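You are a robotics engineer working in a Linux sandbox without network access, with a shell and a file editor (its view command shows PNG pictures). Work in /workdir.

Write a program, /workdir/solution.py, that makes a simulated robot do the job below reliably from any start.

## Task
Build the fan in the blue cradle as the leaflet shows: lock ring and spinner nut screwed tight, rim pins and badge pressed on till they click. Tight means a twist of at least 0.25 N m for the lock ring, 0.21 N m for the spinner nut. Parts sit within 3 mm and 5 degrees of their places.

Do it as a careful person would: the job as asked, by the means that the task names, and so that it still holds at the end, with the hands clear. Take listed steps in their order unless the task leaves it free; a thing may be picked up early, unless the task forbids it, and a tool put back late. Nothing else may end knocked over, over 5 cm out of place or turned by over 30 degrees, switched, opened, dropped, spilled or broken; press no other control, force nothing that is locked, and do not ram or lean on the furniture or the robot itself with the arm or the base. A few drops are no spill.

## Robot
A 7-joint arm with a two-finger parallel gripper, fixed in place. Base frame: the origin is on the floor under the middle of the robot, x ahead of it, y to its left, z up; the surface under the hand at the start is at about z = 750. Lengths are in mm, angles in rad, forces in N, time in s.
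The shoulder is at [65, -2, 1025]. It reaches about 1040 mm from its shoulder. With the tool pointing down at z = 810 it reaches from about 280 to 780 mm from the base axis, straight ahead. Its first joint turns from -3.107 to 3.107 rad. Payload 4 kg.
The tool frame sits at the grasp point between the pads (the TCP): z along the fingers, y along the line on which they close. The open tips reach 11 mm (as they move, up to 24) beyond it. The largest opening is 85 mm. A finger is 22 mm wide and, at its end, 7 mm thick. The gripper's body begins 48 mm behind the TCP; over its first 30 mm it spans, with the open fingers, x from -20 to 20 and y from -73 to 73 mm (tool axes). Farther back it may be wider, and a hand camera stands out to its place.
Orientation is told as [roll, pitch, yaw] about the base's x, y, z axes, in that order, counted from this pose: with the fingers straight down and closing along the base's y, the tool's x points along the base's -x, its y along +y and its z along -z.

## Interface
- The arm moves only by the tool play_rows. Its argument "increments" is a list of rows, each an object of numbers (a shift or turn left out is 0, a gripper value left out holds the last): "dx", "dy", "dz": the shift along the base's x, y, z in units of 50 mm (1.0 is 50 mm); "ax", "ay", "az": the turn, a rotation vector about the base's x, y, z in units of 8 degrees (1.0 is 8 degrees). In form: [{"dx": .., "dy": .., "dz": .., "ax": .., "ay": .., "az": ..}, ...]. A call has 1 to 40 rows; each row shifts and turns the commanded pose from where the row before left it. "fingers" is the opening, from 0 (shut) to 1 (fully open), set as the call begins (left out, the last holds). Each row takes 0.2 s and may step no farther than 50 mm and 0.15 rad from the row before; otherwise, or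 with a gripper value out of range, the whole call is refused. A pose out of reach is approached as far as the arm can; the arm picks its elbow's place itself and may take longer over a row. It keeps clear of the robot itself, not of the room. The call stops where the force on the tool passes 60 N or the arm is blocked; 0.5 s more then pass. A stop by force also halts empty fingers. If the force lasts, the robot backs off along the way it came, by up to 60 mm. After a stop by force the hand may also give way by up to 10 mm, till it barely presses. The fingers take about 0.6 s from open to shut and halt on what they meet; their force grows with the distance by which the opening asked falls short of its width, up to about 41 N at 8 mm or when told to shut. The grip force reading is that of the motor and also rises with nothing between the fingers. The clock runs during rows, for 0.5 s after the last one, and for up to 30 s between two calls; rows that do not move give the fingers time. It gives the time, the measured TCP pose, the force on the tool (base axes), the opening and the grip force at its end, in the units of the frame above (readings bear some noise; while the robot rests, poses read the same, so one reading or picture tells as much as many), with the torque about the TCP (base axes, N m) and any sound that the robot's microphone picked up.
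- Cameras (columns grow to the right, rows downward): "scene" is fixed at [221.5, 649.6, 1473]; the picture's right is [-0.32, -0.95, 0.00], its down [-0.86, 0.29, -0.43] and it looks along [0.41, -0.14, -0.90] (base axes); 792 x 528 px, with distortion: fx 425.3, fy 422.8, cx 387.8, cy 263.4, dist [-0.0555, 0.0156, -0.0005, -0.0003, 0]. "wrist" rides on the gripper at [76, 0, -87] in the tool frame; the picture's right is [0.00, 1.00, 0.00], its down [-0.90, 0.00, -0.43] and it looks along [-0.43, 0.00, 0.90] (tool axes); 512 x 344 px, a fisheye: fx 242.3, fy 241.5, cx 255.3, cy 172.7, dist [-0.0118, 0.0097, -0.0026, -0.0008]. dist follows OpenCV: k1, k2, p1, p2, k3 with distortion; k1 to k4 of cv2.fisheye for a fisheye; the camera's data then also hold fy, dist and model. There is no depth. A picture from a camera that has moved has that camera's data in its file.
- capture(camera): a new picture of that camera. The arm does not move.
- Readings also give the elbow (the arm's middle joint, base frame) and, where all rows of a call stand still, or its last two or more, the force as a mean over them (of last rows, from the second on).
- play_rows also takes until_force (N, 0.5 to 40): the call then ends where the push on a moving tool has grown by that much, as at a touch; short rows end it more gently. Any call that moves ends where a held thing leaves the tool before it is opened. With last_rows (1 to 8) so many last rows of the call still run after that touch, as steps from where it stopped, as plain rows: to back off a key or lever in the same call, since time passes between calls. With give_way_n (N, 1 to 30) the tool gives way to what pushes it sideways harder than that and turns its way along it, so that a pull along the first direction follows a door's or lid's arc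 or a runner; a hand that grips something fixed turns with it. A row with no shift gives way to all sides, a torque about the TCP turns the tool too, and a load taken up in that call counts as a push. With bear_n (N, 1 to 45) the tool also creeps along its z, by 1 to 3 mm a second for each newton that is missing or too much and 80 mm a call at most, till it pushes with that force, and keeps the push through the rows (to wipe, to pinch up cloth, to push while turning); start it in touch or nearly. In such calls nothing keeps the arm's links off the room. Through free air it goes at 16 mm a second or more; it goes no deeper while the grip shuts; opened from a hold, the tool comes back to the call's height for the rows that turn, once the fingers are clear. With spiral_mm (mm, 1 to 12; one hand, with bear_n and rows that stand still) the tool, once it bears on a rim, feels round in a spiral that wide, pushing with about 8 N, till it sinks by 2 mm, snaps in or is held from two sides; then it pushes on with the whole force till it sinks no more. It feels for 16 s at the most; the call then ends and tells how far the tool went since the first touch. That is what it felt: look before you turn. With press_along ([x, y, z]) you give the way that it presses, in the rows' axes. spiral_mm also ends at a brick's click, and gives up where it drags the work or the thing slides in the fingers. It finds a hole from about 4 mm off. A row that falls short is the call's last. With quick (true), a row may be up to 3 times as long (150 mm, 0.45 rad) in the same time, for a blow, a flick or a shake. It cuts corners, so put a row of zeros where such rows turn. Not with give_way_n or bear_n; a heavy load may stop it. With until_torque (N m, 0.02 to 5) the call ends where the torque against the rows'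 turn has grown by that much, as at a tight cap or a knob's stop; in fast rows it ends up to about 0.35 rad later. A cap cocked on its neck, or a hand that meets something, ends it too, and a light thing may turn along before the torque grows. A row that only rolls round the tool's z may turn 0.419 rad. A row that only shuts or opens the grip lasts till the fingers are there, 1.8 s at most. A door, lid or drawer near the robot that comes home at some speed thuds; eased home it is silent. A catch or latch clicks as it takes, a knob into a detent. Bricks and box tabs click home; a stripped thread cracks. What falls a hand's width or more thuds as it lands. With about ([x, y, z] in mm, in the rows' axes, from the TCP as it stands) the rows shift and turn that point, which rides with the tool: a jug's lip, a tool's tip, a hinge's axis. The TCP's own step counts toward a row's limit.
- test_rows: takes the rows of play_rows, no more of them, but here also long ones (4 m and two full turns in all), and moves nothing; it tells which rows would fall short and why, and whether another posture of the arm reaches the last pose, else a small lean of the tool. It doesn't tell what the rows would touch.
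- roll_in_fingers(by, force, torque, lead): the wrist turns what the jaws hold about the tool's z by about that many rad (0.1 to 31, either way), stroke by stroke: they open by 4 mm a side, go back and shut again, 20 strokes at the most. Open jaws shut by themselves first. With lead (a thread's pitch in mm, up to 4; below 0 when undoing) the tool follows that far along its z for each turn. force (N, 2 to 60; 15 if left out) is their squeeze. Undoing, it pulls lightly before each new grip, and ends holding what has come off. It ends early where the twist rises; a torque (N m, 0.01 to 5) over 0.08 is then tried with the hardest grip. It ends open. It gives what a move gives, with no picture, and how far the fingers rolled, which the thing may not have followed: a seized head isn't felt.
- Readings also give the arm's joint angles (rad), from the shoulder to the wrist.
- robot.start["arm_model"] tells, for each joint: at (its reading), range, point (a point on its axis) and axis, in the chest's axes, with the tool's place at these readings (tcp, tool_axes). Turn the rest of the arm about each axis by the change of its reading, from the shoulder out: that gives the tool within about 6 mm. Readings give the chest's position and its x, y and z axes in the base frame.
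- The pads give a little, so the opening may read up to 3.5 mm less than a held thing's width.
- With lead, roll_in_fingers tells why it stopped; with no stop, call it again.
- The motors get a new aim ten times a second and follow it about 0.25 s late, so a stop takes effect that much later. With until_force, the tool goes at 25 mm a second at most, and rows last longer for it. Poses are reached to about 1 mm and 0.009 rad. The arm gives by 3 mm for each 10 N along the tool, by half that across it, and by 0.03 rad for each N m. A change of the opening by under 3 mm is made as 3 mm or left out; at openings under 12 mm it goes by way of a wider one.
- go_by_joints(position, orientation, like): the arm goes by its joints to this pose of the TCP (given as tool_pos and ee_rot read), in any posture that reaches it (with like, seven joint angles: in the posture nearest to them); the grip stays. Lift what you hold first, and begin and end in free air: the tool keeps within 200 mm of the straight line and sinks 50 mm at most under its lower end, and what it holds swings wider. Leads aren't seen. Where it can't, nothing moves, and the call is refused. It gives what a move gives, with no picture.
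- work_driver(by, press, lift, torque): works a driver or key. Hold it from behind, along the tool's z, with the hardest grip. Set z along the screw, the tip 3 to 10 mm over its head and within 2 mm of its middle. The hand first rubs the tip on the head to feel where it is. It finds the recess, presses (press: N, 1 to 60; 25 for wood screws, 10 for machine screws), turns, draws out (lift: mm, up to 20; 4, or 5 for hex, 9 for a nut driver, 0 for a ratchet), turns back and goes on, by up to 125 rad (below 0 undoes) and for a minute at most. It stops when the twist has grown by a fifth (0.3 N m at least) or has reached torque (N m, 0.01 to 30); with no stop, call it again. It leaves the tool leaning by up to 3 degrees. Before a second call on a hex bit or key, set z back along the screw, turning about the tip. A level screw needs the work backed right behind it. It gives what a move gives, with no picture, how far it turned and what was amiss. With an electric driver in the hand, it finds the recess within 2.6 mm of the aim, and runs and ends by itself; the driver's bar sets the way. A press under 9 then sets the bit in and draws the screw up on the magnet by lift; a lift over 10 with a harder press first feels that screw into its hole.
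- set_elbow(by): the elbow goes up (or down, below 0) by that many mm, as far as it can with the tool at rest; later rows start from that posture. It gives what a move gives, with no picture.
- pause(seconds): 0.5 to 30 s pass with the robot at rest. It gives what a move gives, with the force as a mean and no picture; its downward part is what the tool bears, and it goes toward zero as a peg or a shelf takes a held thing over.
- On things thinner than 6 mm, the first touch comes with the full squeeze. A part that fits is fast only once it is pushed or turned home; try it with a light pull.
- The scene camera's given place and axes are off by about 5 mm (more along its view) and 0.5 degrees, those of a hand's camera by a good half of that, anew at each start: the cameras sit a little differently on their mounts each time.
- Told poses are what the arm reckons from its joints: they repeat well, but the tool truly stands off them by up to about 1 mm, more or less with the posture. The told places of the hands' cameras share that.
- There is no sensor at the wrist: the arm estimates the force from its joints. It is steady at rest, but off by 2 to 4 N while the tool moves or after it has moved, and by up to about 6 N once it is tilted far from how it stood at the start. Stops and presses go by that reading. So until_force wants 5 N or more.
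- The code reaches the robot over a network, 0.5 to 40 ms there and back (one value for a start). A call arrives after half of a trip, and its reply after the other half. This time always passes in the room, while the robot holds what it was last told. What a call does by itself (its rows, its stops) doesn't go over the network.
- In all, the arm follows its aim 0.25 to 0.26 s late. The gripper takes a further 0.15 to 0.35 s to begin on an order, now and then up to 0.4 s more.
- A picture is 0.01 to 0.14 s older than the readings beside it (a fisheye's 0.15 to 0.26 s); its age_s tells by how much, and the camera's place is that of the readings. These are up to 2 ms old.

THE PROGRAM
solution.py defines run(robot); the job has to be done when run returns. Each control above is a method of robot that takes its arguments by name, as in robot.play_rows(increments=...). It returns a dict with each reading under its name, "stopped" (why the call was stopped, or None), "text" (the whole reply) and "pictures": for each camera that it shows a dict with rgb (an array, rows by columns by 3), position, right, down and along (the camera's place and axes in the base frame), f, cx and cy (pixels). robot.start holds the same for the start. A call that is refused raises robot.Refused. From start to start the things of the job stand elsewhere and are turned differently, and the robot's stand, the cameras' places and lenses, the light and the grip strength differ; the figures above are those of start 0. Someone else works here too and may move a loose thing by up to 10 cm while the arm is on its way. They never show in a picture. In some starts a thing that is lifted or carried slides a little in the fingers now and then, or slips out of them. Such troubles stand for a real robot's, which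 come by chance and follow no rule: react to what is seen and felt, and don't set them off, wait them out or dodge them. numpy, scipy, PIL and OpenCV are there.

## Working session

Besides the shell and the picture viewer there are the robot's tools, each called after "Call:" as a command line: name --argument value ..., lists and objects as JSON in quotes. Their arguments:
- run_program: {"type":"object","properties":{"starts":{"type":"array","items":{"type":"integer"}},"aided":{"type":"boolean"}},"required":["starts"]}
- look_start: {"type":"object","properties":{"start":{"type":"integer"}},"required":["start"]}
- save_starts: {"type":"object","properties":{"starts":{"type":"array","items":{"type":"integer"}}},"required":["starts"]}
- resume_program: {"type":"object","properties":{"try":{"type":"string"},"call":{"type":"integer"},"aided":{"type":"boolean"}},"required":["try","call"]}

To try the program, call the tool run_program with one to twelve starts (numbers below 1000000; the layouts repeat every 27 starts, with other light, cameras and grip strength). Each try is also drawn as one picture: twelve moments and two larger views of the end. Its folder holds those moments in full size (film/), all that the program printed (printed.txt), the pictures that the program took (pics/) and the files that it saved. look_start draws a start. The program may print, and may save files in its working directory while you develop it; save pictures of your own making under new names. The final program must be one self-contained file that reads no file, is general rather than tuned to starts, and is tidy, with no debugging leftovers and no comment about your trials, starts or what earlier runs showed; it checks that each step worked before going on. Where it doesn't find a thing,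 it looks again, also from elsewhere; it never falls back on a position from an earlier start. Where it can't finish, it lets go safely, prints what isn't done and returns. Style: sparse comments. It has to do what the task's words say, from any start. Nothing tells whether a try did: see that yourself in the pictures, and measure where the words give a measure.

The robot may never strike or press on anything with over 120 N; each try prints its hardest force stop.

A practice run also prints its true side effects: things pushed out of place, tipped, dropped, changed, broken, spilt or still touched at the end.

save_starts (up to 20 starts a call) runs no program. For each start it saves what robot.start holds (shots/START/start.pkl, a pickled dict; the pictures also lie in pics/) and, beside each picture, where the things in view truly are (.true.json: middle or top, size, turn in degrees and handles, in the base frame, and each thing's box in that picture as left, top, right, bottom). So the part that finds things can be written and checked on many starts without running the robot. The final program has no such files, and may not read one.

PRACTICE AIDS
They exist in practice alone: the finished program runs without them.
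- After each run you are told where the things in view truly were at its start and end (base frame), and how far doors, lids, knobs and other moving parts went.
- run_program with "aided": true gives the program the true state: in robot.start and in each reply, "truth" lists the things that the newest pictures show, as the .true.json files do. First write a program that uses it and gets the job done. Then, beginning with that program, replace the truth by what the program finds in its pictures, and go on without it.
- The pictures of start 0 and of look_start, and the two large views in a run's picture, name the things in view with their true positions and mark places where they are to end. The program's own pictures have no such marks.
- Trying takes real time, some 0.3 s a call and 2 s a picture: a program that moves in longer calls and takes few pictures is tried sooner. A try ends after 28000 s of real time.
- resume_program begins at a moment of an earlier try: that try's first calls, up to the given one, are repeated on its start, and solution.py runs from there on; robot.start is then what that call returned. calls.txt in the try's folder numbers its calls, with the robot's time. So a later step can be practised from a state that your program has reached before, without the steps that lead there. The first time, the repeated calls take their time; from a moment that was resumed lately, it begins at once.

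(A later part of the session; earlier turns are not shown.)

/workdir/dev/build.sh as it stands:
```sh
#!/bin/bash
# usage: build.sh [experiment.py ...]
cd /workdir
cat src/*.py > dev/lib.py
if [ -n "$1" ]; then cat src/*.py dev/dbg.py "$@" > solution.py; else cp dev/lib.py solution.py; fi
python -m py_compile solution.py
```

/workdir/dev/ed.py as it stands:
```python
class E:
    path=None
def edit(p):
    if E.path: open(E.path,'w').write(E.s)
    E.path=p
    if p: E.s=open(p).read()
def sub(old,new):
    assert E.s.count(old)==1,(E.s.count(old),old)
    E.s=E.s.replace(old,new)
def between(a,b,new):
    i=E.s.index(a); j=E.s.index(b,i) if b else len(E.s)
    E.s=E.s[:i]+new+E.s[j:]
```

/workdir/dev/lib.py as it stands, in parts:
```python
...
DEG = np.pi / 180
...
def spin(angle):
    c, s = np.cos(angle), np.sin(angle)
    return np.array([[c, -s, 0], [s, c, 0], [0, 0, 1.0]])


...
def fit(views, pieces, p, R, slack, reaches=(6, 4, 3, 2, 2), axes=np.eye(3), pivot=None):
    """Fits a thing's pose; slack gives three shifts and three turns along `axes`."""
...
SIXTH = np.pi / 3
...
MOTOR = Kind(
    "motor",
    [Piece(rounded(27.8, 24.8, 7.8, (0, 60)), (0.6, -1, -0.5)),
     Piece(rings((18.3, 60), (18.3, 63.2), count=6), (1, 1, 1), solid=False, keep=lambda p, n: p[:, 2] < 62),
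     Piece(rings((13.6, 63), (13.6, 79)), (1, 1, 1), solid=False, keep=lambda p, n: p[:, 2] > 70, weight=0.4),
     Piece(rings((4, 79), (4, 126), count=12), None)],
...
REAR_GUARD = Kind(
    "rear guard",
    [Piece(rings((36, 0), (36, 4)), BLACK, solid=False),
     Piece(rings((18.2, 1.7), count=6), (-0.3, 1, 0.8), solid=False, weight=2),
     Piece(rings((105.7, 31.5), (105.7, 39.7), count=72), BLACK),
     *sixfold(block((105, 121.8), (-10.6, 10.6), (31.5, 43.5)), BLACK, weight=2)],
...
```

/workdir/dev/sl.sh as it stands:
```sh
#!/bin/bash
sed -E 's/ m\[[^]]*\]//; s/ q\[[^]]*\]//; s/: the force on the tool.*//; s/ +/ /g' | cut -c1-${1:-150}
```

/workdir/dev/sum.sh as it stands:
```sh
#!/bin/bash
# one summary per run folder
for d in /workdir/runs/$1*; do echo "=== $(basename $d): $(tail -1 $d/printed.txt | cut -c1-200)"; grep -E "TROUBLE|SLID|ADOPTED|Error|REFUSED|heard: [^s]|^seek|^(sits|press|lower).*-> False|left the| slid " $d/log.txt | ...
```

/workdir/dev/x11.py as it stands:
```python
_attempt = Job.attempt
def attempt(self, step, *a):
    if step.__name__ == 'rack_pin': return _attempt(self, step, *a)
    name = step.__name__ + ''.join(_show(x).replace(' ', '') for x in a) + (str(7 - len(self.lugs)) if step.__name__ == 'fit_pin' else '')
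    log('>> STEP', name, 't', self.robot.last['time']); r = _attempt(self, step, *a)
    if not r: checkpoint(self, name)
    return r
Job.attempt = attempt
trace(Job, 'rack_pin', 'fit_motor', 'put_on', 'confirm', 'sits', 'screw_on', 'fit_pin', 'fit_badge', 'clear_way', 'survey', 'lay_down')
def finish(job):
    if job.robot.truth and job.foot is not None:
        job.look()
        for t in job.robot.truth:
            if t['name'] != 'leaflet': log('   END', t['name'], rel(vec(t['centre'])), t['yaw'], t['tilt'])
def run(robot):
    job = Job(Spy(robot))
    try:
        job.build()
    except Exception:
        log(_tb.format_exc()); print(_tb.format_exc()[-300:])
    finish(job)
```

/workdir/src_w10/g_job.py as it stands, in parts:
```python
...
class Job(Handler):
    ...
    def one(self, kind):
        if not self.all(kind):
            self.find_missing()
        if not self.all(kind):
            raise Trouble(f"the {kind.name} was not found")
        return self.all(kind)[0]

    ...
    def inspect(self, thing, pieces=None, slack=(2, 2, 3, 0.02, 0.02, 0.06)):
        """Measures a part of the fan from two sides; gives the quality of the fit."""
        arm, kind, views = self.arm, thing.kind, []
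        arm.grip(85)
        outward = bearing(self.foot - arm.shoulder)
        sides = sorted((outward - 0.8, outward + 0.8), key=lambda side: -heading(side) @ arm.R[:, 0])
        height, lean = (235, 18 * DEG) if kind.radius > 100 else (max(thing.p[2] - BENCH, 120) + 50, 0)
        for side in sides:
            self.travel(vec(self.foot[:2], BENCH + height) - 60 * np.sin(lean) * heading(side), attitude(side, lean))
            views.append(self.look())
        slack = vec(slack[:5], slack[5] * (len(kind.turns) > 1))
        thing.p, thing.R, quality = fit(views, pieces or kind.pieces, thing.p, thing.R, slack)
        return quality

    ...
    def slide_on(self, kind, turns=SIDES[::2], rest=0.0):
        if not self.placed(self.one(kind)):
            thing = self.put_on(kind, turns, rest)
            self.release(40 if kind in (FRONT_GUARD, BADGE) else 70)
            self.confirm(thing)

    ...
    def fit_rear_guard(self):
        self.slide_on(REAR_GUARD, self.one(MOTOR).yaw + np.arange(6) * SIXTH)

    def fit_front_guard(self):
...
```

```bash
cd /workdir && awk '/STEP fit_front_guard/{f=1} f' runs/069_start110/log.txt | dev/sl.sh 190 | head -60
```

```text
>> STEP fit_front_guard t 1059.0
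 #473 play5 t1060.5 p[342.6, 376.6, 985.1] f[-0.2, -0.5, -0.1] w85.2 g0.1 
 #474 set_ {'by': 200} t1061.4 p[343.2, 376.4, 984.6] f[0.1, 0.2, -0.1] w85.2 g0.0 out of reach, approached as far as the arm can: row 1
 #477 play17 t1066.4 p[321.7, 392.1, 985.0] f[1.3, -1.2, -0.2] w85.2 g0.1 
 fit rear guard at [-0.1 0.1 69.8] d[-0.49 -0.58 0.15] r[-0.22 0.55 -0.53] q0.56 -> s57
inspect(rear guard@[ 0.4 0.7 69.6]y-44t1 () (1 1 1 0.01 0.01 0.06)) -> 0.56 [0.1s]
plan(front guard@[ -84.6 -327.5 0. ]y5t0 (([ 0.6 -0. 110. ]) ([ 0.6 -0. 110. ]) ([ 0.6 -0. 110. ]) ([ 0.6 -0. 110. ]) ([ 0.6 -0. 110. ]) ([ 0.6 -0. 110. ]))) -> (grip(side 15 lean 0 cost 0.0
 #480 play1 {'fingers': 0.75} t1068.6 p[321.3, 392.3, 984.9] f[1.32, -1.4, -0.34] w64.4 g0.0 
 #481 play11 t1071.4 p[511.3, 102.8, 857.6] f[0.1, -0.8, -0.2] w64.4 g0.0 
 seen front guard@[ -85.1 -327. 0. ]y5t0 q0.88 moved [-0.74 -0.01]
plan(front guard@[ -85.1 -327. 0. ]y5t0 (([ 0.6 -0. 110. ]) ([ 0.6 -0. 110. ]) ([ 0.6 -0. 110. ]) ([ 0.6 -0. 110. ]) ([ 0.6 -0. 110. ]) ([ 0.6 -0. 110. ]))) -> (grip(side 15 lean 0 cost 0.0)
 #484 play1 t1073.2 p[509.9, 103.7, 839.8] f[1.2, -0.7, 0.8] w64.4 g0.0 
 #485 play8 {'until_force': 7} t1075.3 p[509.9, 104.4, 818.0] f[0.6, -1.4, 1.4] w64.4 g0.1 
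 #486 play1 {'fingers': 0.0} t1077.1 p[510.4, 104.0, 817.5] f[0.9, -1.73, 1.06] w43.2 g43.6 
 #487 play3 t1078.2 p[510.3, 103.8, 858.3] f[0.4, -0.4, -1.2] w43.2 g43.6 
 #488 play11 t1080.9 p[340.1, 395.4, 977.9] f[0.6, -1.0, -0.5] w43.2 g43.9 
 fit front guard at [ 0.6 -0.4 161.4] d[ 0.04 -0.14 1.01] r[ 0.07 0.22 -0.1 ] q0.78 -> s59
 check_hold front guard -> True changed 1.0 
 HOLD front guard truth-believed (tool) [ 0.2 -0.9 0.4] tilt 0 vs 0 
 #491 play1 t1082.8 p[339.1, 396.3, 978.1] f[0.1, -1.9, 0.0] w43.2 g43.7 
 #492 play6 {'until_force': 8} t1085.0 p[339.0, 395.9, 934.4] f[-0.3, -0.1, 0.3] w43.2 g43.8 
 #493 play1 t1085.7 p[339.1, 395.9, 932.9] f[0.3, -0.4, -0.3] w43.2 g43.7 
 #494 play8 {'until_force': 6.0} t1087.5 p[339.4, 396.0, 931.5] f[0.0, -0.8, 1.2] w43.2 g43.7 stopped in row 6
 #495 play1 t1088.2 p[339.2, 395.8, 933.8] f[-0.5, -0.3, -0.3] w43.2 g43.7 
 #496 play1 t1088.9 p[340.1, 395.1, 933.5] f[0.4, 0.3, -1.3] w43.2 g43.6 
 #497 play8 {'until_force': 6.0} t1090.6 p[340.0, 395.1, 931.4] f[0.3, 0.2, 1.1] w43.2 g44.1 stopped in row 6
 #498 play1 t1091.3 p[340.0, 395.3, 933.4] f[0.6, -0.5, -1.0] w43.2 g43.5 
 #499 play1 t1092.1 p[339.2, 396.7, 933.5] f[0.5, -0.5, -0.6] w43.2 g44.0 
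 #500 play8 {'until_force': 6.0} t1093.5 p[339.1, 396.9, 931.9] f[-0.1, 0.1, 2.1] w43.2 g43.3 stopped in row 5
 #501 play1 t1094.3 p[339.3, 396.6, 933.2] f[0.2, -0.1, -0.2] w43.2 g43.4 
 #502 play1 t1095.0 p[338.5, 395.6, 932.8] f[0.4, 0.2, 0.0] w43.2 g43.6 
 #503 play8 {'until_force': 6.0} t1096.7 p[338.6, 395.5, 931.3] f[0.5, -0.6, 0.4] w43.2 g43.5 stopped in row 6
 #504 play1 t1097.4 p[338.5, 395.3, 933.9] f[0.4, -0.4, -1.4] w43.2 g43.4 
 #505 play1 t1098.1 p[339.3, 394.1, 933.8] f[0.5, 0.1, -1.1] w43.2 g44.1 
 #506 play8 {'until_force': 6.0} t1099.8 p[339.9, 394.0, 931.9] f[0.8, -1.1, 1.1] w43.2 g43.3 stopped in row 6
 #507 play1 t1100.5 p[339.1, 394.2, 933.1] f[0.6, -0.8, -0.8] w43.2 g43.8 
 #508 play1 t1101.3 p[341.4, 395.2, 933.0] f[0.1, -0.6, -0.9] w43.2 g43.7 
 #509 play8 {'until_force': 6.0} t1103.0 p[341.0, 395.6, 931.9] f[1.0, -0.4, 1.9] w43.2 g43.9 stopped in row 6
 #510 play1 t1103.7 p[340.9, 395.3, 932.6] f[1.0, -0.4, -0.1] w43.2 g44.1 
 #511 play1 t1104.4 p[340.6, 397.6, 933.1] f[0.9, -0.6, 0.7] w43.2 g44.0 
 #512 play8 {'until_force': 6.0} t1106.1 p[340.9, 397.4, 931.5] f[0.2, -1.0, 1.7] w43.2 g44.1 stopped in row 6
 #513 play1 t1106.8 p[340.9, 397.1, 933.2] f[0.2, -0.9, 0.2] w43.2 g43.5 
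 #514 play1 t1107.5 p[339.1, 397.1, 933.3] f[0.3, -1.1, 0.5] w43.2 g44.0 
 #515 play8 {'until_force': 6.0} t1109.3 p[339.4, 396.9, 931.8] f[0.7, -0.9, 2.3] w43.2 g43.8 stopped in row 6
 #516 play1 t1110.0 p[339.2, 397.0, 933.6] f[0.5, -0.9, -0.1] w43.2 g44.1 
 #517 play1 t1110.7 p[337.5, 396.9, 932.9] f[0.3, -0.4, 0.1] w43.2 g43.6 
 #518 play8 {'until_force': 6.0} t1112.4 p[337.9, 396.9, 931.8] f[0.6, -0.1, 1.6] w43.2 g44.2 stopped in row 6
 #519 play1 t1113.1 p[337.4, 396.9, 933.4] f[0.9, -0.1, -0.5] w43.2 g43.8 
 #520 play1 t1113.8 p[336.7, 395.7, 932.9] f[1.2, 0.0, -0.4] w43.2 g43.6 
 #521 play8 {'until_force': 6.0} t1115.5 p[337.0, 395.5, 931.5] f[0.6, -0.2, 0.7] w43.2 g44.5 stopped in row 6
 #522 play1 t1116.2 p[336.7, 395.6, 933.3] f[0.8, -0.4, -0.5] w43.2 g44.0 
 #523 play1 t1116.9 p[337.6, 394.1, 933.2] f[0.7, -0.7, -0.2] w43.2 g43.9 
 #524 play8 {'until_force': 6.0} t1118.7 p[337.6, 394.6, 931.7] f[0.4, -0.6, 1.4] w43.2 g43.4 stopped in row 6
 #525 play1 t1119.4 p[337.5, 394.1, 933.4] f[0.0, -0.2, -0.9] w43.2 g43.8 
 #526 play1 t1120.1 p[339.5, 392.9, 933.1] f[-0.2, -0.7, -0.6] w43.2 g43.6 
 #527 play8 {'until_force': 6.0} t1121.8 p[339.6, 392.7, 932.2] f[-0.1, -1.2, 2.1] w43.2 g43.7 stopped in row 6
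 #528 play1 t1122.5 p[339.2, 392.4, 932.8] f[0.0, -1.0, -0.4] w43.2 g44.3 
 #529 play1 t1123.2 p[340.6, 394.4, 932.5] f[-0.2, -1.5, 0.1] w43.2 g43.9 
 #530 play8 {'until_force': 6.0} t1124.8 p[340.4, 394.4, 931.4] f[-0.8, -1.7, 1.1] w43.2 g44.1 stopped in row 5
 #531 play1 t1125.5 p[340.6, 394.0, 933.3] f[-0.1, -1.3, -0.2] w43.2 g43.7 
```

```bash
cd /workdir && grep -E "fit rear guard|inspect\(rear|seen rear|HOLD rear|put_on\(rear|roll" runs/069_start110/log.txt | dev/sl.sh 230 | head -30; ls runs/069_start110/*rear*; echo; grep -h -E "inspect\(rear guard.*\(1 1 1" runs/069*/log.txt runs/062*/log.txt | cut -c1-120 | head -40
```

```text
 seen rear guard@[-74.9 271.6 0. ]y20t0 q0.73 moved [-0.1 0.2]
 fit rear guard at [ -1.1 -0.3 148.1] d[-0.91 -0.84 -3.86] r[-1.5 -0.21 0.74] q0.72 -> s39
 fit rear guard at [ -1.1 -0.3 148.1] d[-0.91 0.44 -0.32] r[ 0.5 -0.19 0.74] q0.72 -> s40
 fit rear guard at [ -1.1 -0.3 148.1] d[-0.91 1.84 3.18] r[ 2.49 -0.17 0.75] q0.72 -> s41
 fit rear guard at [ -2.4 -6.5 143.8] d[ 1. -2.69 2.24] r[-2.61 -1.77 1.87] q0.35 -> s42
 HOLD rear guard truth-believed (tool) [ 0.9 -1.5 -0.4] tilt 1 vs 2 
put_on(rear guard [-3.92 -2.88 -1.83 -0.78 0.27 1.31] 0.00) -> rear guard@[-74.9 271.6 0. ]y20t0 [0.4s]
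 fit rear guard at [ 0.4 0.7 69.6] d[0.55 0.24 0.21] r[ 0.11 -0.85 0.51] q0.80 -> s43
inspect(rear guard@[-0.1 0.4 69.4]y-44t0) -> 0.80 [0.2s]
 #357 roll {'by': 31.0, 'force': 20, 'lead': np.float64(1.25), 'torque': 0.5} t630.8 p[339.6, 395.3, 851.9] f[0.12, -1.7, 0.41] w71.2 g0.2 fingers rolled: 16.232 | strokes: 6
 #359 roll {'by': 31.0, 'force': 20, 'lead': np.float64(1.25), 'torque': 0.5} t703.7 p[339.7, 394.9, 847.7] f[-0.25, -1.15, 0.98] w71.2 g0.1 fingers rolled: 16.232 | strokes: 6
 #361 roll {'by': 31.0, 'force': 20, 'lead': np.float64(1.25), 'torque': 0.5} t740.2 p[338.8, 395.4, 847.8] f[1.21, -0.87, 0.96] w71.2 g0.0 fingers rolled: 5.219 | strokes: 4 | stopped: the twist at the wrist rose to the torque as
 #458 roll {'by': 31.0, 'force': 20, 'lead': np.float64(1.25), 'torque': 0.42} t940.5 p[339.2, 395.6, 906.7] f[1.77, -0.71, 0.78] w43.6 g0.2 fingers rolled: 16.232 | strokes: 6
 #460 roll {'by': 31.0, 'force': 20, 'lead': np.float64(1.25), 'torque': 0.42} t1010.8 p[339.3, 395.4, 904.4] f[1.51, -0.4, 0.19] w44.0 g0.0 fingers rolled: 16.232 | strokes: 6
 #462 roll {'by': 31.0, 'force': 20, 'lead': np.float64(1.25), 'torque': 0.42} t1047.5 p[339.9, 395.2, 901.1] f[0.28, -0.81, 1.66] w43.6 g0.0 fingers rolled: 5.533 | strokes: 4 | stopped: the twist at the wrist rose to the torque 
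 fit rear guard at [-0.1 0.1 69.8] d[-0.49 -0.58 0.15] r[-0.22 0.55 -0.53] q0.56 -> s57
inspect(rear guard@[ 0.4 0.7 69.6]y-44t1 () (1 1 1 0.01 0.01 0.06)) -> 0.56 [0.1s]
 fit rear guard at [-0.2 -0.1 69.7] d[-0.09 -0.21 -0.03] r[0.14 0.07 0.04] q0.56 -> s60
inspect(rear guard@[-0.1 0.1 69.8]y-44t0 () (1 1 1 0.01 0.01 0.06)) -> 0.56 [0.2s]
 fit rear guard at [ 0. -0.1 69.7] d[ 0.17 -0.02 -0.01] r[-0.1 0.15 0.06] q0.55 -> s63
inspect(rear guard@[-0.2 -0.1 69.7]y-44t0 () (1 1 1 0.01 0.01 0.06)) -> 0.55 [0.2s]
 fit rear guard at [-0.2 -0.2 69.5] d[-0.25 -0.03 -0.26] r[-0.21 -0.14 0.53] q0.57 -> s66
inspect(rear guard@[ 0. -0.1 69.7]y-44t0 () (1 1 1 0.01 0.01 0.06)) -> 0.57 [0.2s]
 fit rear guard at [ 0.1 -0.3 69.7] d[ 0.3 -0.14 0.21] r[0.21 0.14 0.1 ] q0.56 -> s69
inspect(rear guard@[-0.2 -0.2 69.5]y-44t0 () (1 1 1 0.01 0.01 0.06)) -> 0.56 [0.2s]
runs/069_start110/ck_fit_rear_guard.pkl
runs/069_start110/s38_rear_guard.jpg
runs/069_start110/s39_fit_rear_guard.jpg
runs/069_start110/s40_fit_rear_guard.jpg
runs/069_start110/s41_fit_rear_guard.jpg
runs/069_start110/s42_fit_rear_guard.jpg
runs/069_start110/s43_fit_rear_guard.jpg
runs/069_start110/s57_fit_rear_guard.jpg
runs/069_start110/s60_fit_rear_guard.jpg
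runs/069_start110/s63_fit_rear_guard.jpg
runs/069_start110/s66_fit_rear_guard.jpg
runs/069_start110/s69_fit_rear_guard.jpg

inspect(rear guard@[-0.6  0.3 69.6]y16t1 () (1 1 1 0.01 0.01 0.06)) -> 0.80 [0.1s]
inspect(rear guard@[-0.4 -0.1 70.1]y14t0 () (1 1 1 0.01 0.01 0.06)) -> 0.78 [0.1s]
inspect(rear guard@[ 0.2  0.6 69.5]y-45t1 () (1 1 1 0.01 0.01 0.06)) -> 0.83 [0.1s]
inspect(rear guard@[-0.1  0.1 69.6]y-44t1 () (1 1 1 0.01 0.01 0.06)) -> 0.85 [0.1s]
inspect(rear guard@[-0.2 -0.5 69.6]y31t0 () (1 1 1 0.01 0.01 0.06)) -> 0.80 [0.1s]
inspect(rear guard@[ 0.4  0.2 69.1]y15t1 () (1 1 1 0.01 0.01 0.06)) -> 0.85 [0.2s]
inspect(rear guard@[ 0.3  0.5 70.1]y16t1 () (1 1 1 0.01 0.01 0.06)) -> 0.82 [0.1s]
inspect(rear guard@[-0.6 -0.6 69.5]y-46t1 () (1 1 1 0.01 0.01 0.06)) -> 0.82 [0.2s]
inspect(rear guard@[-0.8  0.9 69.1]y31t1 () (1 1 1 0.01 0.01 0.06)) -> 0.79 [0.1s]
inspect(rear guard@[ 0.3  0.2 69.9]y15t1 () (1 1 1 0.01 0.01 0.06)) -> 0.80 [0.1s]
inspect(rear guard@[-0.  -0.7 69.7]y-44t1 () (1 1 1 0.01 0.01 0.06)) -> 0.83 [0.2s]
inspect(rear guard@[ 0.4  0.7 69.6]y-44t1 () (1 1 1 0.01 0.01 0.06)) -> 0.56 [0.1s]
inspect(rear guard@[-0.1  0.1 69.8]y-44t0 () (1 1 1 0.01 0.01 0.06)) -> 0.56 [0.2s]
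inspect(rear guard@[-0.2 -0.1 69.7]y-44t0 () (1 1 1 0.01 0.01 0.06)) -> 0.55 [0.2s]
inspect(rear guard@[ 0.  -0.1 69.7]y-44t0 () (1 1 1 0.01 0.01 0.06)) -> 0.57 [0.2s]
inspect(rear guard@[-0.2 -0.2 69.5]y-44t0 () (1 1 1 0.01 0.01 0.06)) -> 0.56 [0.2s]
inspect(rear guard@[-0.6  0.3 69. ]y-31t1 () (1 1 1 0.01 0.01 0.06)) -> 0.82 [0.1s]
inspect(rear guard@[ 0.2 -0.1 68.9]y14t0 () (1 1 1 0.01 0.01 0.06)) -> 0.82 [0.1s]
inspect(rear guard@[ 0.3  0.6 69.3]y-45t1 () (1 1 1 0.01 0.01 0.06)) -> 0.81 [0.1s]
inspect(rear guard@[ 0.1  0.1 69.6]y-29t1 () (1 1 1 0.01 0.01 0.06)) -> 0.85 [0.1s]
inspect(rear guard@[ 0.1  0.4 69.8]y-46t1 () (1 1 1 0.01 0.01 0.06)) -> 0.81 [0.1s]
inspect(rear guard@[ 0.3  0.8 69.6]y-45t1 () (1 1 1 0.01 0.01 0.06)) -> 0.83 [0.1s]
inspect(rear guard@[ 0.   0.7 69.1]y-46t1 () (1 1 1 0.01 0.01 0.06)) -> 0.82 [0.1s]
inspect(rear guard@[-0.5  0.5 70.1]y15t1 () (1 1 1 0.01 0.01 0.06)) -> 0.80 [0.1s]
inspect(rear guard@[ 0.1 -0.2 69.6]y17t1 () (1 1 1 0.01 0.01 0.06)) -> 0.83 [0.1s]
inspect(rear guard@[ 0.5  0.  70.1]y-44t1 () (1 1 1 0.01 0.01 0.06)) -> 0.82 [0.1s]
inspect(rear guard@[ 0.4 -0.4 69.6]y31t1 () (1 1 1 0.01 0.01 0.06)) -> 0.78 [0.1s]
inspect(rear guard@[ 0.1  0.1 69.6]y14t1 () (1 1 1 0.01 0.01 0.06)) -> 0.82 [0.1s]
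```

View /workdir/runs/069_start110/s57_fit_rear_guard.jpg

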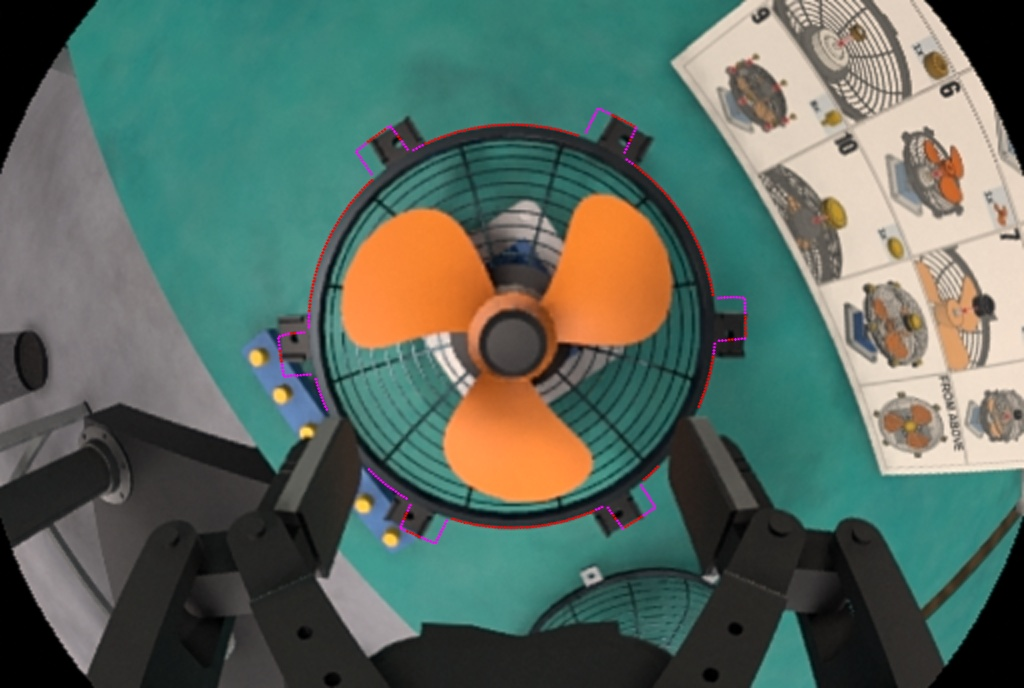

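```bash
cd /workdir && PYTHONPATH=dev python - <<'E'
from ed import *
edit('src/g_job.py')
sub("""        thing.p, thing.R, quality = fit(views, pieces or kind.pieces, thing.p, thing.R, slack)
""","""        fits = [fit(views, pieces or kind.pieces, thing.p, spin(a) @ thing.R, slack)
                for a in (kind.turns if kind is REAR_GUARD else (0,))]
        thing.p, thing.R, quality = max(fits, key=lambda found: found[2])
""")
sub("""        self.slide_on(REAR_GUARD, self.one(MOTOR).yaw + np.arange(6) * SIXTH)
""","""        # The lock ring will drag the guard back a little.
        self.slide_on(REAR_GUARD, self.one(MOTOR).yaw + 1.5 * DEG + np.arange(6) * SIXTH)
""")
edit(None)
E
grep -n "checkpoint" runs/069_start110/log.txt | tail -3; ls dev/x*.py; grep -l restore dev/x*.py | head; dev/sum.sh 069_start109 150 40 | tail -n +9
```

```text
458:== checkpoint slide_onshaftcollar call 396 t=788.6
504:== checkpoint slide_onimpeller call 433 t=844.6
549:== checkpoint screw_onspinnernut call 472 t=1059.0
dev/x1.py
dev/x10.py
dev/x11.py
dev/x12.py
dev/x13.py
dev/x14.py
dev/x15.py
dev/x16.py
dev/x17.py
dev/x18.py
dev/x19.py
dev/x2.py
dev/x20.py
dev/x21.py
dev/x22.py
dev/x3.py
dev/x3b.py
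dev/x4.py
dev/x5.py
dev/x6.py
dev/x7.py
dev/x8.py
dev/x9.py
dev/x_base.py
dev/x_collect.py
dev/x12.py
dev/x15.py
dev/x17.py
dev/x2.py
dev/x3.py
dev/x4.py
dev/x5.py
dev/x8.py
seek(impeller@[253.6 203.7 37.9]y-268t0) -> None [0.4s]
 #524 play5 t986.3 p[339.0, 591.6, 806.0] f[4.5, 0.5, 2.0] q[1.8, 1.1, 0.6] w0.0 g27.4 stopped in row 5: the held thing left the tool; the commanded p
put_down([95 230 0.]) TROUBLE stopped on the way (stopped in row 5: the held thing left the tool; the commanded pose is now the measured one)
put_on(impeller [0 0.52 1.05 1.57 2.09 2.62 3.14 3.67 4.19 4.71 5.24 5.76] 0.00) TROUBLE stopped on the way (stopped in row 5: the held thing left the
seek(impeller@[94.8 229.9 19.7]y-265t0) -> None [0.4s]
```

```bash
cd /workdir && cat dev/x17.py | head -30
```

```text
def run(robot):
    import glob
    folder = [f.split('/')[3] for f in glob.glob('/workdir/runs/05[26]*/ck_%s.pkl' % FROM) if abs(_pk.load(open(f, 'rb'))[3] - robot.start['time']) < 0.06][0]
    job = restore(robot, folder, FROM); arm = job.arm; arm.note(robot.start); arm.resync(); job.tight_lugs = set()
    try: experiment(job)
    except Exception: log(_tb.format_exc()); print(_tb.format_exc())
    finish(job)
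```

```bash
cd /workdir && sed -i "s#runs/05\[26\]\*/ck#runs/*/ck#" dev/x17.py && sed -i "s/< 0.06\]\[0\]/< 0.06]; folder = max(folder)/" dev/x17.py && cat > /tmp/e1.py <<'E'
FROM='screw_onspinnernut'
def experiment(job):
    job.attempt(job.fit_front_guard)
    job.attempt(job.fit_pin)
E
dev/build.sh dev/spy2.py dev/x11.py dev/x17.py /tmp/e1.py && echo ok
```

```text
ok
```

Call:
resume_program --try "069_start110" --call 472 --aided true

```text
start 110: the program ran to its end; ended at 1147 s after 69 calls; force stops 0; side effects: none; picture: runs/070_start110/film.png
truly, at the start (base frame, mm): fan motor middle [419.0, 474.0, 813.0], turned -123.0 degrees; dished rear guard middle [94.0, 535.0, 772.0], turned -40.0 degrees; shaft collar middle [452.0, 326.0, 755.0], turned -129.0 degrees; small impeller middle [337.0, 745.0, 761.0], turned -77.0 degrees; small front guard middle [511.0, 105.0, 782.0], turned 5.0 degrees; lock ring middle [597.0, 379.0, 757.0], turned -45.0 degrees; spinner nut middle [713.0, 224.0, 761.0], turned 94.0 degrees; centre badge middle [112.0, 763.0, 755.0], turned 113.0 degrees; rim pin middle [479.0, 378.0, 756.0], turned 27.0 degrees; rim pin middle [229.0, 409.0, 756.0], turned 145.0 degrees; rim pin middle [326.0, 272.0, 756.0], turned 59.0 degrees; rim pin middle [277.0, 174.0, 756.0], turned 18.0 degrees; rim pin middle [493.0, 459.0, 756.0], turned -100.0 degrees; rim pin middle [265.0, 301.0, 756.0], turned -94.0 degrees; leaflet middle [638.0, 536.0, 883.0], turned -45.0 degrees
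truly, at the end (base frame, mm): fan motor middle [339.0, 396.0, 823.0], turned -46.0 degrees; dished rear guard middle [339.0, 396.0, 842.0], turned -109.0 degrees; small impeller middle [334.0, 390.0, 861.0], turned -89.0 degrees; small front guard middle [340.0, 396.0, 892.0], turned 71.0 degrees; lock ring middle [339.0, 396.0, 831.0], turned 128.0 degrees; spinner nut middle [339.0, 396.0, 883.0], turned 46.0 degrees; centre badge middle [112.0, 763.0, 755.0], turned 113.0 degrees; rim pin middle [377.0, 504.0, 864.0], turned -110.0 degrees; leaflet middle [638.0, 536.0, 883.0], turned -45.0 degrees
```

```bash
cd /workdir && cat src/a_geom.py src/c_view.py; awk 'length>120{print FILENAME": "FNR": "length}' src/*.py; python -m pyflakes dev/lib.py 2>&1 | head
```

```text
"""Builds the desk fan in the blue cradle, step by step as the leaflet shows."""
import contextlib
import copy
import functools
import itertools

import cv2
import numpy as np
from scipy import ndimage
from scipy.spatial.transform import Rotation

UP = np.array([0.0, 0.0, 1.0])
DOWN_POSE = np.diag([-1.0, 1.0, -1.0])
LENS = np.array([76.0, 0.0, -87.0])
DEG = np.pi / 180
BENCH = 750.0


class Trouble(Exception):
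    """A step did not go as planned."""


# ---------------------------------------------------------------- geometry

def vec(*parts):
    return np.hstack(parts).astype(float)


def norm(v):
    return np.linalg.norm(v, axis=-1)


def unit(v):
    return v / np.maximum(norm(v), 1e-9)[..., None]


def wrap(angle, period=2 * np.pi):
    return (angle + period / 2) % period - period / 2


def heading(angle):
    angle = np.asarray(angle, float)
    return np.stack([np.cos(angle), np.sin(angle), np.zeros_like(angle)], -1)


def bearing(v):
    return np.arctan2(v[1], v[0])


def turn(rotvec):
    return cv2.Rodrigues(np.asarray(rotvec, float))[0]


def rotvec(matrix):
    return Rotation.from_matrix(matrix).as_rotvec()


def spin(angle):
    c, s = np.cos(angle), np.sin(angle)
    return np.array([[c, -s, 0], [s, c, 0], [0, 0, 1.0]])


def attitude(side, lean=0.0):
    """Fingers down with the camera toward `side`; a lean points the fingers that way too."""
    return spin(side + np.pi) @ turn([0, lean, 0]) @ DOWN_POSE


def tip_reach(width):
    """How far the fingertips reach beyond the TCP at this opening."""
    return np.sqrt(57.5 ** 2 - (37 - (85 - width) / 2) ** 2) - 33.4


# ---------------------------------------------------------------- shapes

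def rings(*profile, count=36):
    """Points on circles round the z axis, given as (radius, height)."""
    circle = heading(np.arange(count) * 2 * np.pi / count)
    return np.vstack([circle * r + UP * z for r, z in profile])


def block(xs, ys, zs):
    return np.array([[x, y, z] for x in xs for y in ys for z in zs], float)


def rounded(half_x, half_y, radius, zs):
    corner = rings(*((radius, z) for z in zs), count=24) @ spin(1e-3)
    return corner + np.sign(corner) * vec(half_x - radius, half_y - radius, 0)


def disc(inner, outer, z):
    return rings(*((r, z) for r in np.linspace(inner, outer, int(outer - inner) // 2 + 2)), count=int(outer * 3) + 6)


def patch(xs, ys, z):
    return block(*(np.linspace(*ends, int(ends[1] - ends[0]) // 2 + 2) for ends in (xs, ys)), (z,))


def around(points, count):
    return np.vstack([points @ spin(2 * np.pi * i / count) for i in range(count)])


def hand_pieces(width):
    """Convex pieces of the gripper that can hide things from its camera, in tool axes."""
    gap, tip = width / 2, tip_reach(width)
    finger = np.vstack([block((-11, 9), (gap, gap + 8.5), (tip,)), block((-11, 9), (gap, gap + 14), (tip - 12, tip - 38))])
    links = np.vstack([block((19.5,), (gap + 3, gap + 30), (tip - 44,)), block((-19.5,), (gap - 1,), (tip - 46,)),
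                       block((-19.5, 19.5), (6 + gap / 8, 50 + gap / 2), (-66,)), block((-19.5, 19.5), (6, 64), (-85,))])
    palm = np.vstack([block((-20, 20), (-15, 15), (-48,)), block((-20, 20), (-32, 32), (-53, -90))])
    return [finger, links, finger * [1, -1, 1], links * [1, -1, 1], palm]


# ---------------------------------------------------------------- pictures

def ramp(x, low, high):
    return np.clip((x - low) / (high - low), 0, 1)


class View:
    """A picture of the hand camera; `mount` corrects the camera's told place and axes."""

    def __init__(self, picture, mount, p, R, width):
        self.rgb = self.balanced(picture["rgb"].astype(np.float32))
        u, _, v = np.linalg.svd(np.array([picture[k] for k in ("right", "down", "along")], float))
        self.told = vec(picture["position"]), u @ v
        self.focal = vec(picture["f"], picture["fy"])
        self.centre = vec(picture["cx"], picture["cy"])
        self.dist = vec(picture["dist"])
        self.p, self.R, self.width = p, R, width
        self.remount(mount)
        self.clear = self.unhidden()
        self.colours = None

    @staticmethod
    def balanced(rgb):
        """Scales the channels so that the green bench always looks the same."""
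        r, g, b = np.moveaxis(cv2.blur(rgb, (5, 5)), -1, 0)
        bench = (g > 1.6 * r) & (g > 40) & (b > 0.65 * g) & (b < 1.17 * g)
        if bench.sum() < 2000:
            return rgb
        bench &= g >= np.percentile(g[bench], 30)
        return rgb * np.float32([57, 135, 125] / np.median(rgb[bench], axis=0))

    def remount(self, mount):
        eye, axes = self.told
        self.eye, self.axes = eye + mount[:3] @ axes, turn(mount[3:]) @ axes

    def unhidden(self):
        rows, columns = self.rgb.shape[:2]
        mask = np.zeros((rows, columns), np.uint8)
        cv2.circle(mask, tuple(int(c) for c in self.centre), int(self.focal[0] * 1.03), 1, -1)
        for piece in hand_pieces(self.width):
            outline = self.outline(piece @ self.R.T + self.p, 3.0)[0]
            cv2.fillPoly(mask, [np.round(self.project(outline) * 8).astype(np.int32)], 0, shift=3)
        return cv2.erode(mask, np.ones((3, 3)), borderValue=0).astype(np.float32)

    def bend(self, theta):
        return np.polyval(vec(self.dist[::-1], 1), theta * theta)

    def project(self, points):
        q = (points - self.eye) @ self.axes.T
        r = np.hypot(q[..., 0], q[..., 1]) + 1e-9
        theta = np.minimum(np.arctan2(r, q[..., 2]), 1.45)
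        return q[..., :2] * (theta * self.bend(theta) / r)[..., None] * self.focal + self.centre

    @staticmethod
    def sample(image, pixels):
        flat = pixels.astype(np.float32).reshape(-1, pixels.shape[-2], 2)
        values = cv2.remap(image, flat[..., 0], flat[..., 1], cv2.INTER_LINEAR)
        return values.reshape(pixels.shape[:-1] + image.shape[2:])

    def sees(self, points):
        return self.sample(self.clear, self.project(points)[None]).min() > 0.9

    def outline(self, points, spacing):
        """The silhouette of a convex piece: points along it and the planes that touch it there."""
        rays = points - self.eye
        ahead = unit(rays.mean(0))
        side = unit(np.cross(ahead, self.axes[1] + 1e-3))
        flat = rays @ np.array([side, np.cross(ahead, side)]).T / np.maximum(rays @ ahead, 1)[:, None]
        corners = points[cv2.convexHull(np.float32(flat * 1000), returnPoints=False)[:, 0]]
        edges = np.roll(corners, -1, 0) - corners
        planes = unit(np.cross(edges, corners - self.eye))
        planes *= -np.sign((planes @ ahead).sum())
        seen = norm(np.cross(edges, unit(corners - self.eye)))
        ends = np.cumsum(seen)
        count = max(8, int(ends[-1] / spacing))
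        marks = (np.arange(count) + 0.5) * ends[-1] / count
        i = np.searchsorted(ends, marks)
        return corners[i] + edges[i] * (1 - (ends[i] - marks) / seen[i])[:, None], planes[i], planes

    def overlap(self, pieces, p, R, colour):
        """How well the pieces' silhouette covers the patch of that colour round p, from 0 to 1."""
        shape, near = np.zeros((2, *self.clear.shape), np.uint8)
        for piece in pieces:
            outline = self.project(self.outline(piece.points @ R.T + p, 0.5)[0])
            cv2.fillPoly(shape, [np.round(outline * 8).astype(np.int32)], 1, shift=3)
        radius = 17 * self.focal[0] / norm(p - self.eye)
        cv2.circle(near, tuple(int(c) for c in self.project(p)), int(radius), 1, -1)
        patch, shape = self.colour(colour) * near * self.clear, shape * self.clear
        return np.minimum(patch, shape).sum() / (np.maximum(patch, shape).sum() + 1e-6)

    def specks(self, colour):
        """The patches of a colour, each as its line of sight and its solid angle."""
        _, _, stats, centres = cv2.connectedComponentsWithStats(np.uint8(self.colour(colour) * self.clear > 0.25))
        flat = (centres[1:] - self.centre) / self.focal
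        theta = (norm(flat) / self.bend(norm(flat)))[:, None]
        rays = np.hstack([unit(flat) * np.sin(theta), np.cos(theta)]) @ self.axes
        return zip(rays, stats[1:, cv2.CC_STAT_AREA] / self.focal.prod())

    def colour(self, name):
        """How much each pixel looks like the named colour, from 0 to 1."""
        if self.colours is None:
            r, g, b = np.moveaxis(cv2.GaussianBlur(self.rgb, (0, 0), 0.6), -1, 0)
            green, blue, warm = (g - r) / (g + r + 8), (b - g) / (b + g + 8), (r - b) / (r + b + 8)
            plain = ramp(green, 0.26, 0.14) * ramp(warm, 0.3, 0.18) * ramp(blue, 0.14, 0.08)
            self.colours = dict(
                bench=ramp(green, 0.16, 0.3) * ramp(blue, 0.11, 0.05) * ramp(warm, 0, -0.15) * ramp(g, 25, 45),
                blue=ramp(blue, 0.07, 0.13) * ramp(b, 35, 55) * ramp(warm, -0.12, -0.22),
                yellow=ramp(warm, 0.12, 0.35) * ramp(green, -0.25, -0.2) * ramp(r, 35, 60),
                orange=ramp(warm, 0.15, 0.35) * ramp(green, -0.15, -0.2),
                white=plain * ramp(r, 105, 140),
                dark=np.maximum(plain * ramp(r, 140, 110), ramp(g, 55, 35) * ramp(blue, 0.3, 0.2)))
        return self.colours[name]


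# ---------------------------------------------------------------- fitting shapes to pictures

class Piece:
    """A convex piece whose outline is brighter inside than outside in the colour mix `mix`."""

    def __init__(self, points, mix, solid=True, keep=None, weight=1.0):
        self.points, self.solid, self.keep, self.weight = points, solid, keep, weight
        self.mix = None if mix is None else np.float32(unit(vec(mix)))


def edge_matches(view, pieces, p, R, reach):
    """Looks for the picture's edges across the outlines of pieces placed at p, R."""
    spacing = 1.5 * norm(p - view.eye) / view.focal[0]
    outlines = [view.outline(piece.points @ R.T + p, spacing) for piece in pieces]
    steps = np.arange(-reach - 1.5, reach + 1.51, 0.5)
    found = []
    for piece, (points, outward, _) in zip(pieces, outlines):
        if piece.mix is None:
            continue
        pixels = view.project(points)
        normal = unit(view.project(points + 0.1 * outward) - pixels)
        use = view.sample(view.clear, pixels[:, None] + normal[:, None] * np.array([[-1.5], [1.5]])).min(1) > 0.9
        for other, (_, _, planes) in zip(pieces, outlines):
            if piece.solid and other.solid and other is not piece:
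                use &= ((points - view.eye) @ planes.T).max(1) > spacing
        local = (points - p) @ R
        if piece.keep:
            use &= piece.keep(local, outward @ R)
        if not use.any():
            continue
        local, pixels, normal = local[use], pixels[use], normal[use]
        probes = pixels[:, None] + normal[:, None] * steps[:, None]
        slope = -2 * ndimage.gaussian_filter1d(view.sample(view.rgb, probes) @ piece.mix, 1.2, order=1, mode="nearest")
        appeal = slope * view.sample(view.clear, probes) * np.exp(-0.5 * (steps / (reach + 1)) ** 2)
        peak = (slope[:, 3:-3] >= slope[:, 2:-4]) & (slope[:, 3:-3] > slope[:, 4:-2])
        best = np.argmax(appeal[:, 3:-3] * peak, 1) + 3
        each = np.arange(len(best))
        left, top, right = (slope[each, best + k] for k in (-1, 0, 1))
        offset = steps[best] + 0.25 * (left - right) / np.minimum(left - 2 * top + right, -1e-6)
        sure = ramp(top, 3, 12) * peak[each, best - 3]
        found.append(np.column_stack([local, pixels + normal * np.clip(offset, -reach, reach)[:, None], normal,
                                      sure, np.full(len(best), piece.weight)]))
    return np.vstack(found) if found else np.zeros((0, 9))


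def solve(scene, slack, reaches):
    """Finds the values x, each within about its slack, for which scene(x) fits the pictures.

    scene(x) lists (view, pieces, p, R). Also gives the share of the outlines that was found.
    """
    slack = vec(slack)
    x = np.zeros(len(slack))
    free = np.flatnonzero(slack)

    def misses(x):
        return np.concatenate([((view.project(m[:, :3] @ R.T + p) - m[:, 3:5]) * m[:, 5:7]).sum(1)
                               for (view, _, p, R), m in zip(scene(x), matches)])

    for reach in reaches:
        matches = [edge_matches(*item, reach) for item in scene(x)]
        sure, weight = np.vstack(matches)[:, 7:].T
        if len(sure) < 8:
            return x, 0.0
        miss = misses(x)
        slopes = np.stack([(misses(x + 1e-3 * slack * (np.arange(len(x)) == i)) - miss) / 1e-3 for i in free], 1)
        step = np.zeros(len(free))
        for scale in (0.7 * reach, 0.35 * reach, 0.2 * reach):
            w = 2 * sure * weight / (1 + ((miss + slopes @ step) / max(scale, 0.4)) ** 2) ** 2
            step = -np.linalg.solve(slopes.T * w @ slopes + np.eye(len(free)), slopes.T * w @ miss + x[free] / slack[free])
        x[free] += step * slack[free]
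    return x, float(np.average(sure * (np.abs(misses(x)) < 0.9), weights=weight))


def fit(views, pieces, p, R, slack, reaches=(6, 4, 3, 2, 2), axes=np.eye(3), pivot=None):
    """Fits a thing's pose; slack gives three shifts and three turns along `axes`."""
    pivot = p if pivot is None else pivot

    def pose(x):
        swing = turn(axes @ x[3:])
        return pivot + axes @ x[:3] + swing @ (p - pivot), swing @ R

    x, quality = solve(lambda x: [(view, pieces, *pose(x)) for view in views], slack, reaches)
    return (*pose(x), quality)


def colour_fit(views, marks, places, turns, blur):
    """How well the pictures show the marks (see Chart.match), for many poses at once."""
    score = 1.0
    for colour, points, wanted in marks:
        points = places[:, None] + points[np.linspace(0, len(points) - 1, 29).astype(int)] @ turns.transpose(0, 2, 1)
        total = seen = 0
        for view in views:
            pixels, soft = view.project(points), cv2.GaussianBlur(view.colour(colour), (0, 0), blur)
            total, seen = total + view.sample(soft * view.clear, pixels), seen + view.sample(view.clear, pixels)
        share = total.sum(1) / np.maximum(seen.sum(1), 50)
        score = score * (share if wanted else 1 - share)
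    return score


class Chart:
    """A patch of the bench as the pictures show it, to be searched for things."""

    def __init__(self, views, centre, yaw, half, pitch=2.0):
        self.views, self.yaw, self.pitch = views, yaw, pitch
        xs, ys = (np.arange(-h, h + 1, pitch) for h in half)
        self.grid = vec(centre[:2], BENCH) + np.stack(np.meshgrid(xs, ys, [0], indexing="ij"), -1)[:, :, 0] @ spin(yaw).T
        self.layers = {}

    def layer(self, colour, z):
        if (colour, z) not in self.layers:
            total, seen = 0, 1e-3
            for view in self.views:
                pixels = view.project(self.grid + UP * z)
                weight = view.sample(view.clear, pixels) * (400 / norm(self.grid - view.eye)) ** 2
                total, seen = total + weight * view.sample(view.colour(colour), pixels), seen + weight
            self.layers[colour, z] = np.float32(total / seen)
        return self.layers[colour, z]

    def match(self, marks, yaw):
        """How well each place fits the marks: (colour, points, whether they have that colour)."""
        score = 1.0
        for colour, points, wanted in marks:
            cells = np.round((points @ spin(yaw - self.yaw).T)[:, :2] / self.pitch).astype(int)
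            size = np.abs(cells).max()
            kernel = np.zeros((2 * size + 1,) * 2, np.float32)
            np.add.at(kernel, tuple((cells + size).T), 1 / len(cells))
            share = cv2.filter2D(self.layer(colour, points[0, 2]), -1, kernel, borderType=cv2.BORDER_CONSTANT)
            score = score * (share if wanted else 1 - share)
        return score

    def peaks(self, marks, yaws, apart, count):
        """The best matches, as (score, place, yaw)."""
        best, which = 0, 0
        for yaw in yaws:
            score = self.match(marks, yaw)
            best, which = np.maximum(best, score), np.where(score > best, yaw, which)
        found = []
        while len(found) < count and best.max() > 0.04:
            cell = np.unravel_index(best.argmax(), best.shape)
            found.append((float(best[cell]), self.grid[cell], which[cell]))
            best[norm(self.grid - self.grid[cell]) < apart] = 0
        return found
src/b_arm.py: 101: 124
src/b_arm.py: 109: 121
src/c_view.py: 35: 123
src/c_view.py: 37: 121
src/c_view.py: 224: 123
src/c_view.py: 261: 121
src/d_parts.py: 125: 124
src/e_cell.py: 140: 122
src/e_cell.py: 200: 121
src/f_hands.py: 121: 122
src/f_hands.py: 149: 123
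src/f_hands.py: 217: 122
src/f_hands.py: 271: 123
src/g_job.py: 258: 127
src/g_job.py: 265: 134
src/g_job.py: 301: 131
src/g_job.py: 345: 121
python3.13: No module named pyflakes
```

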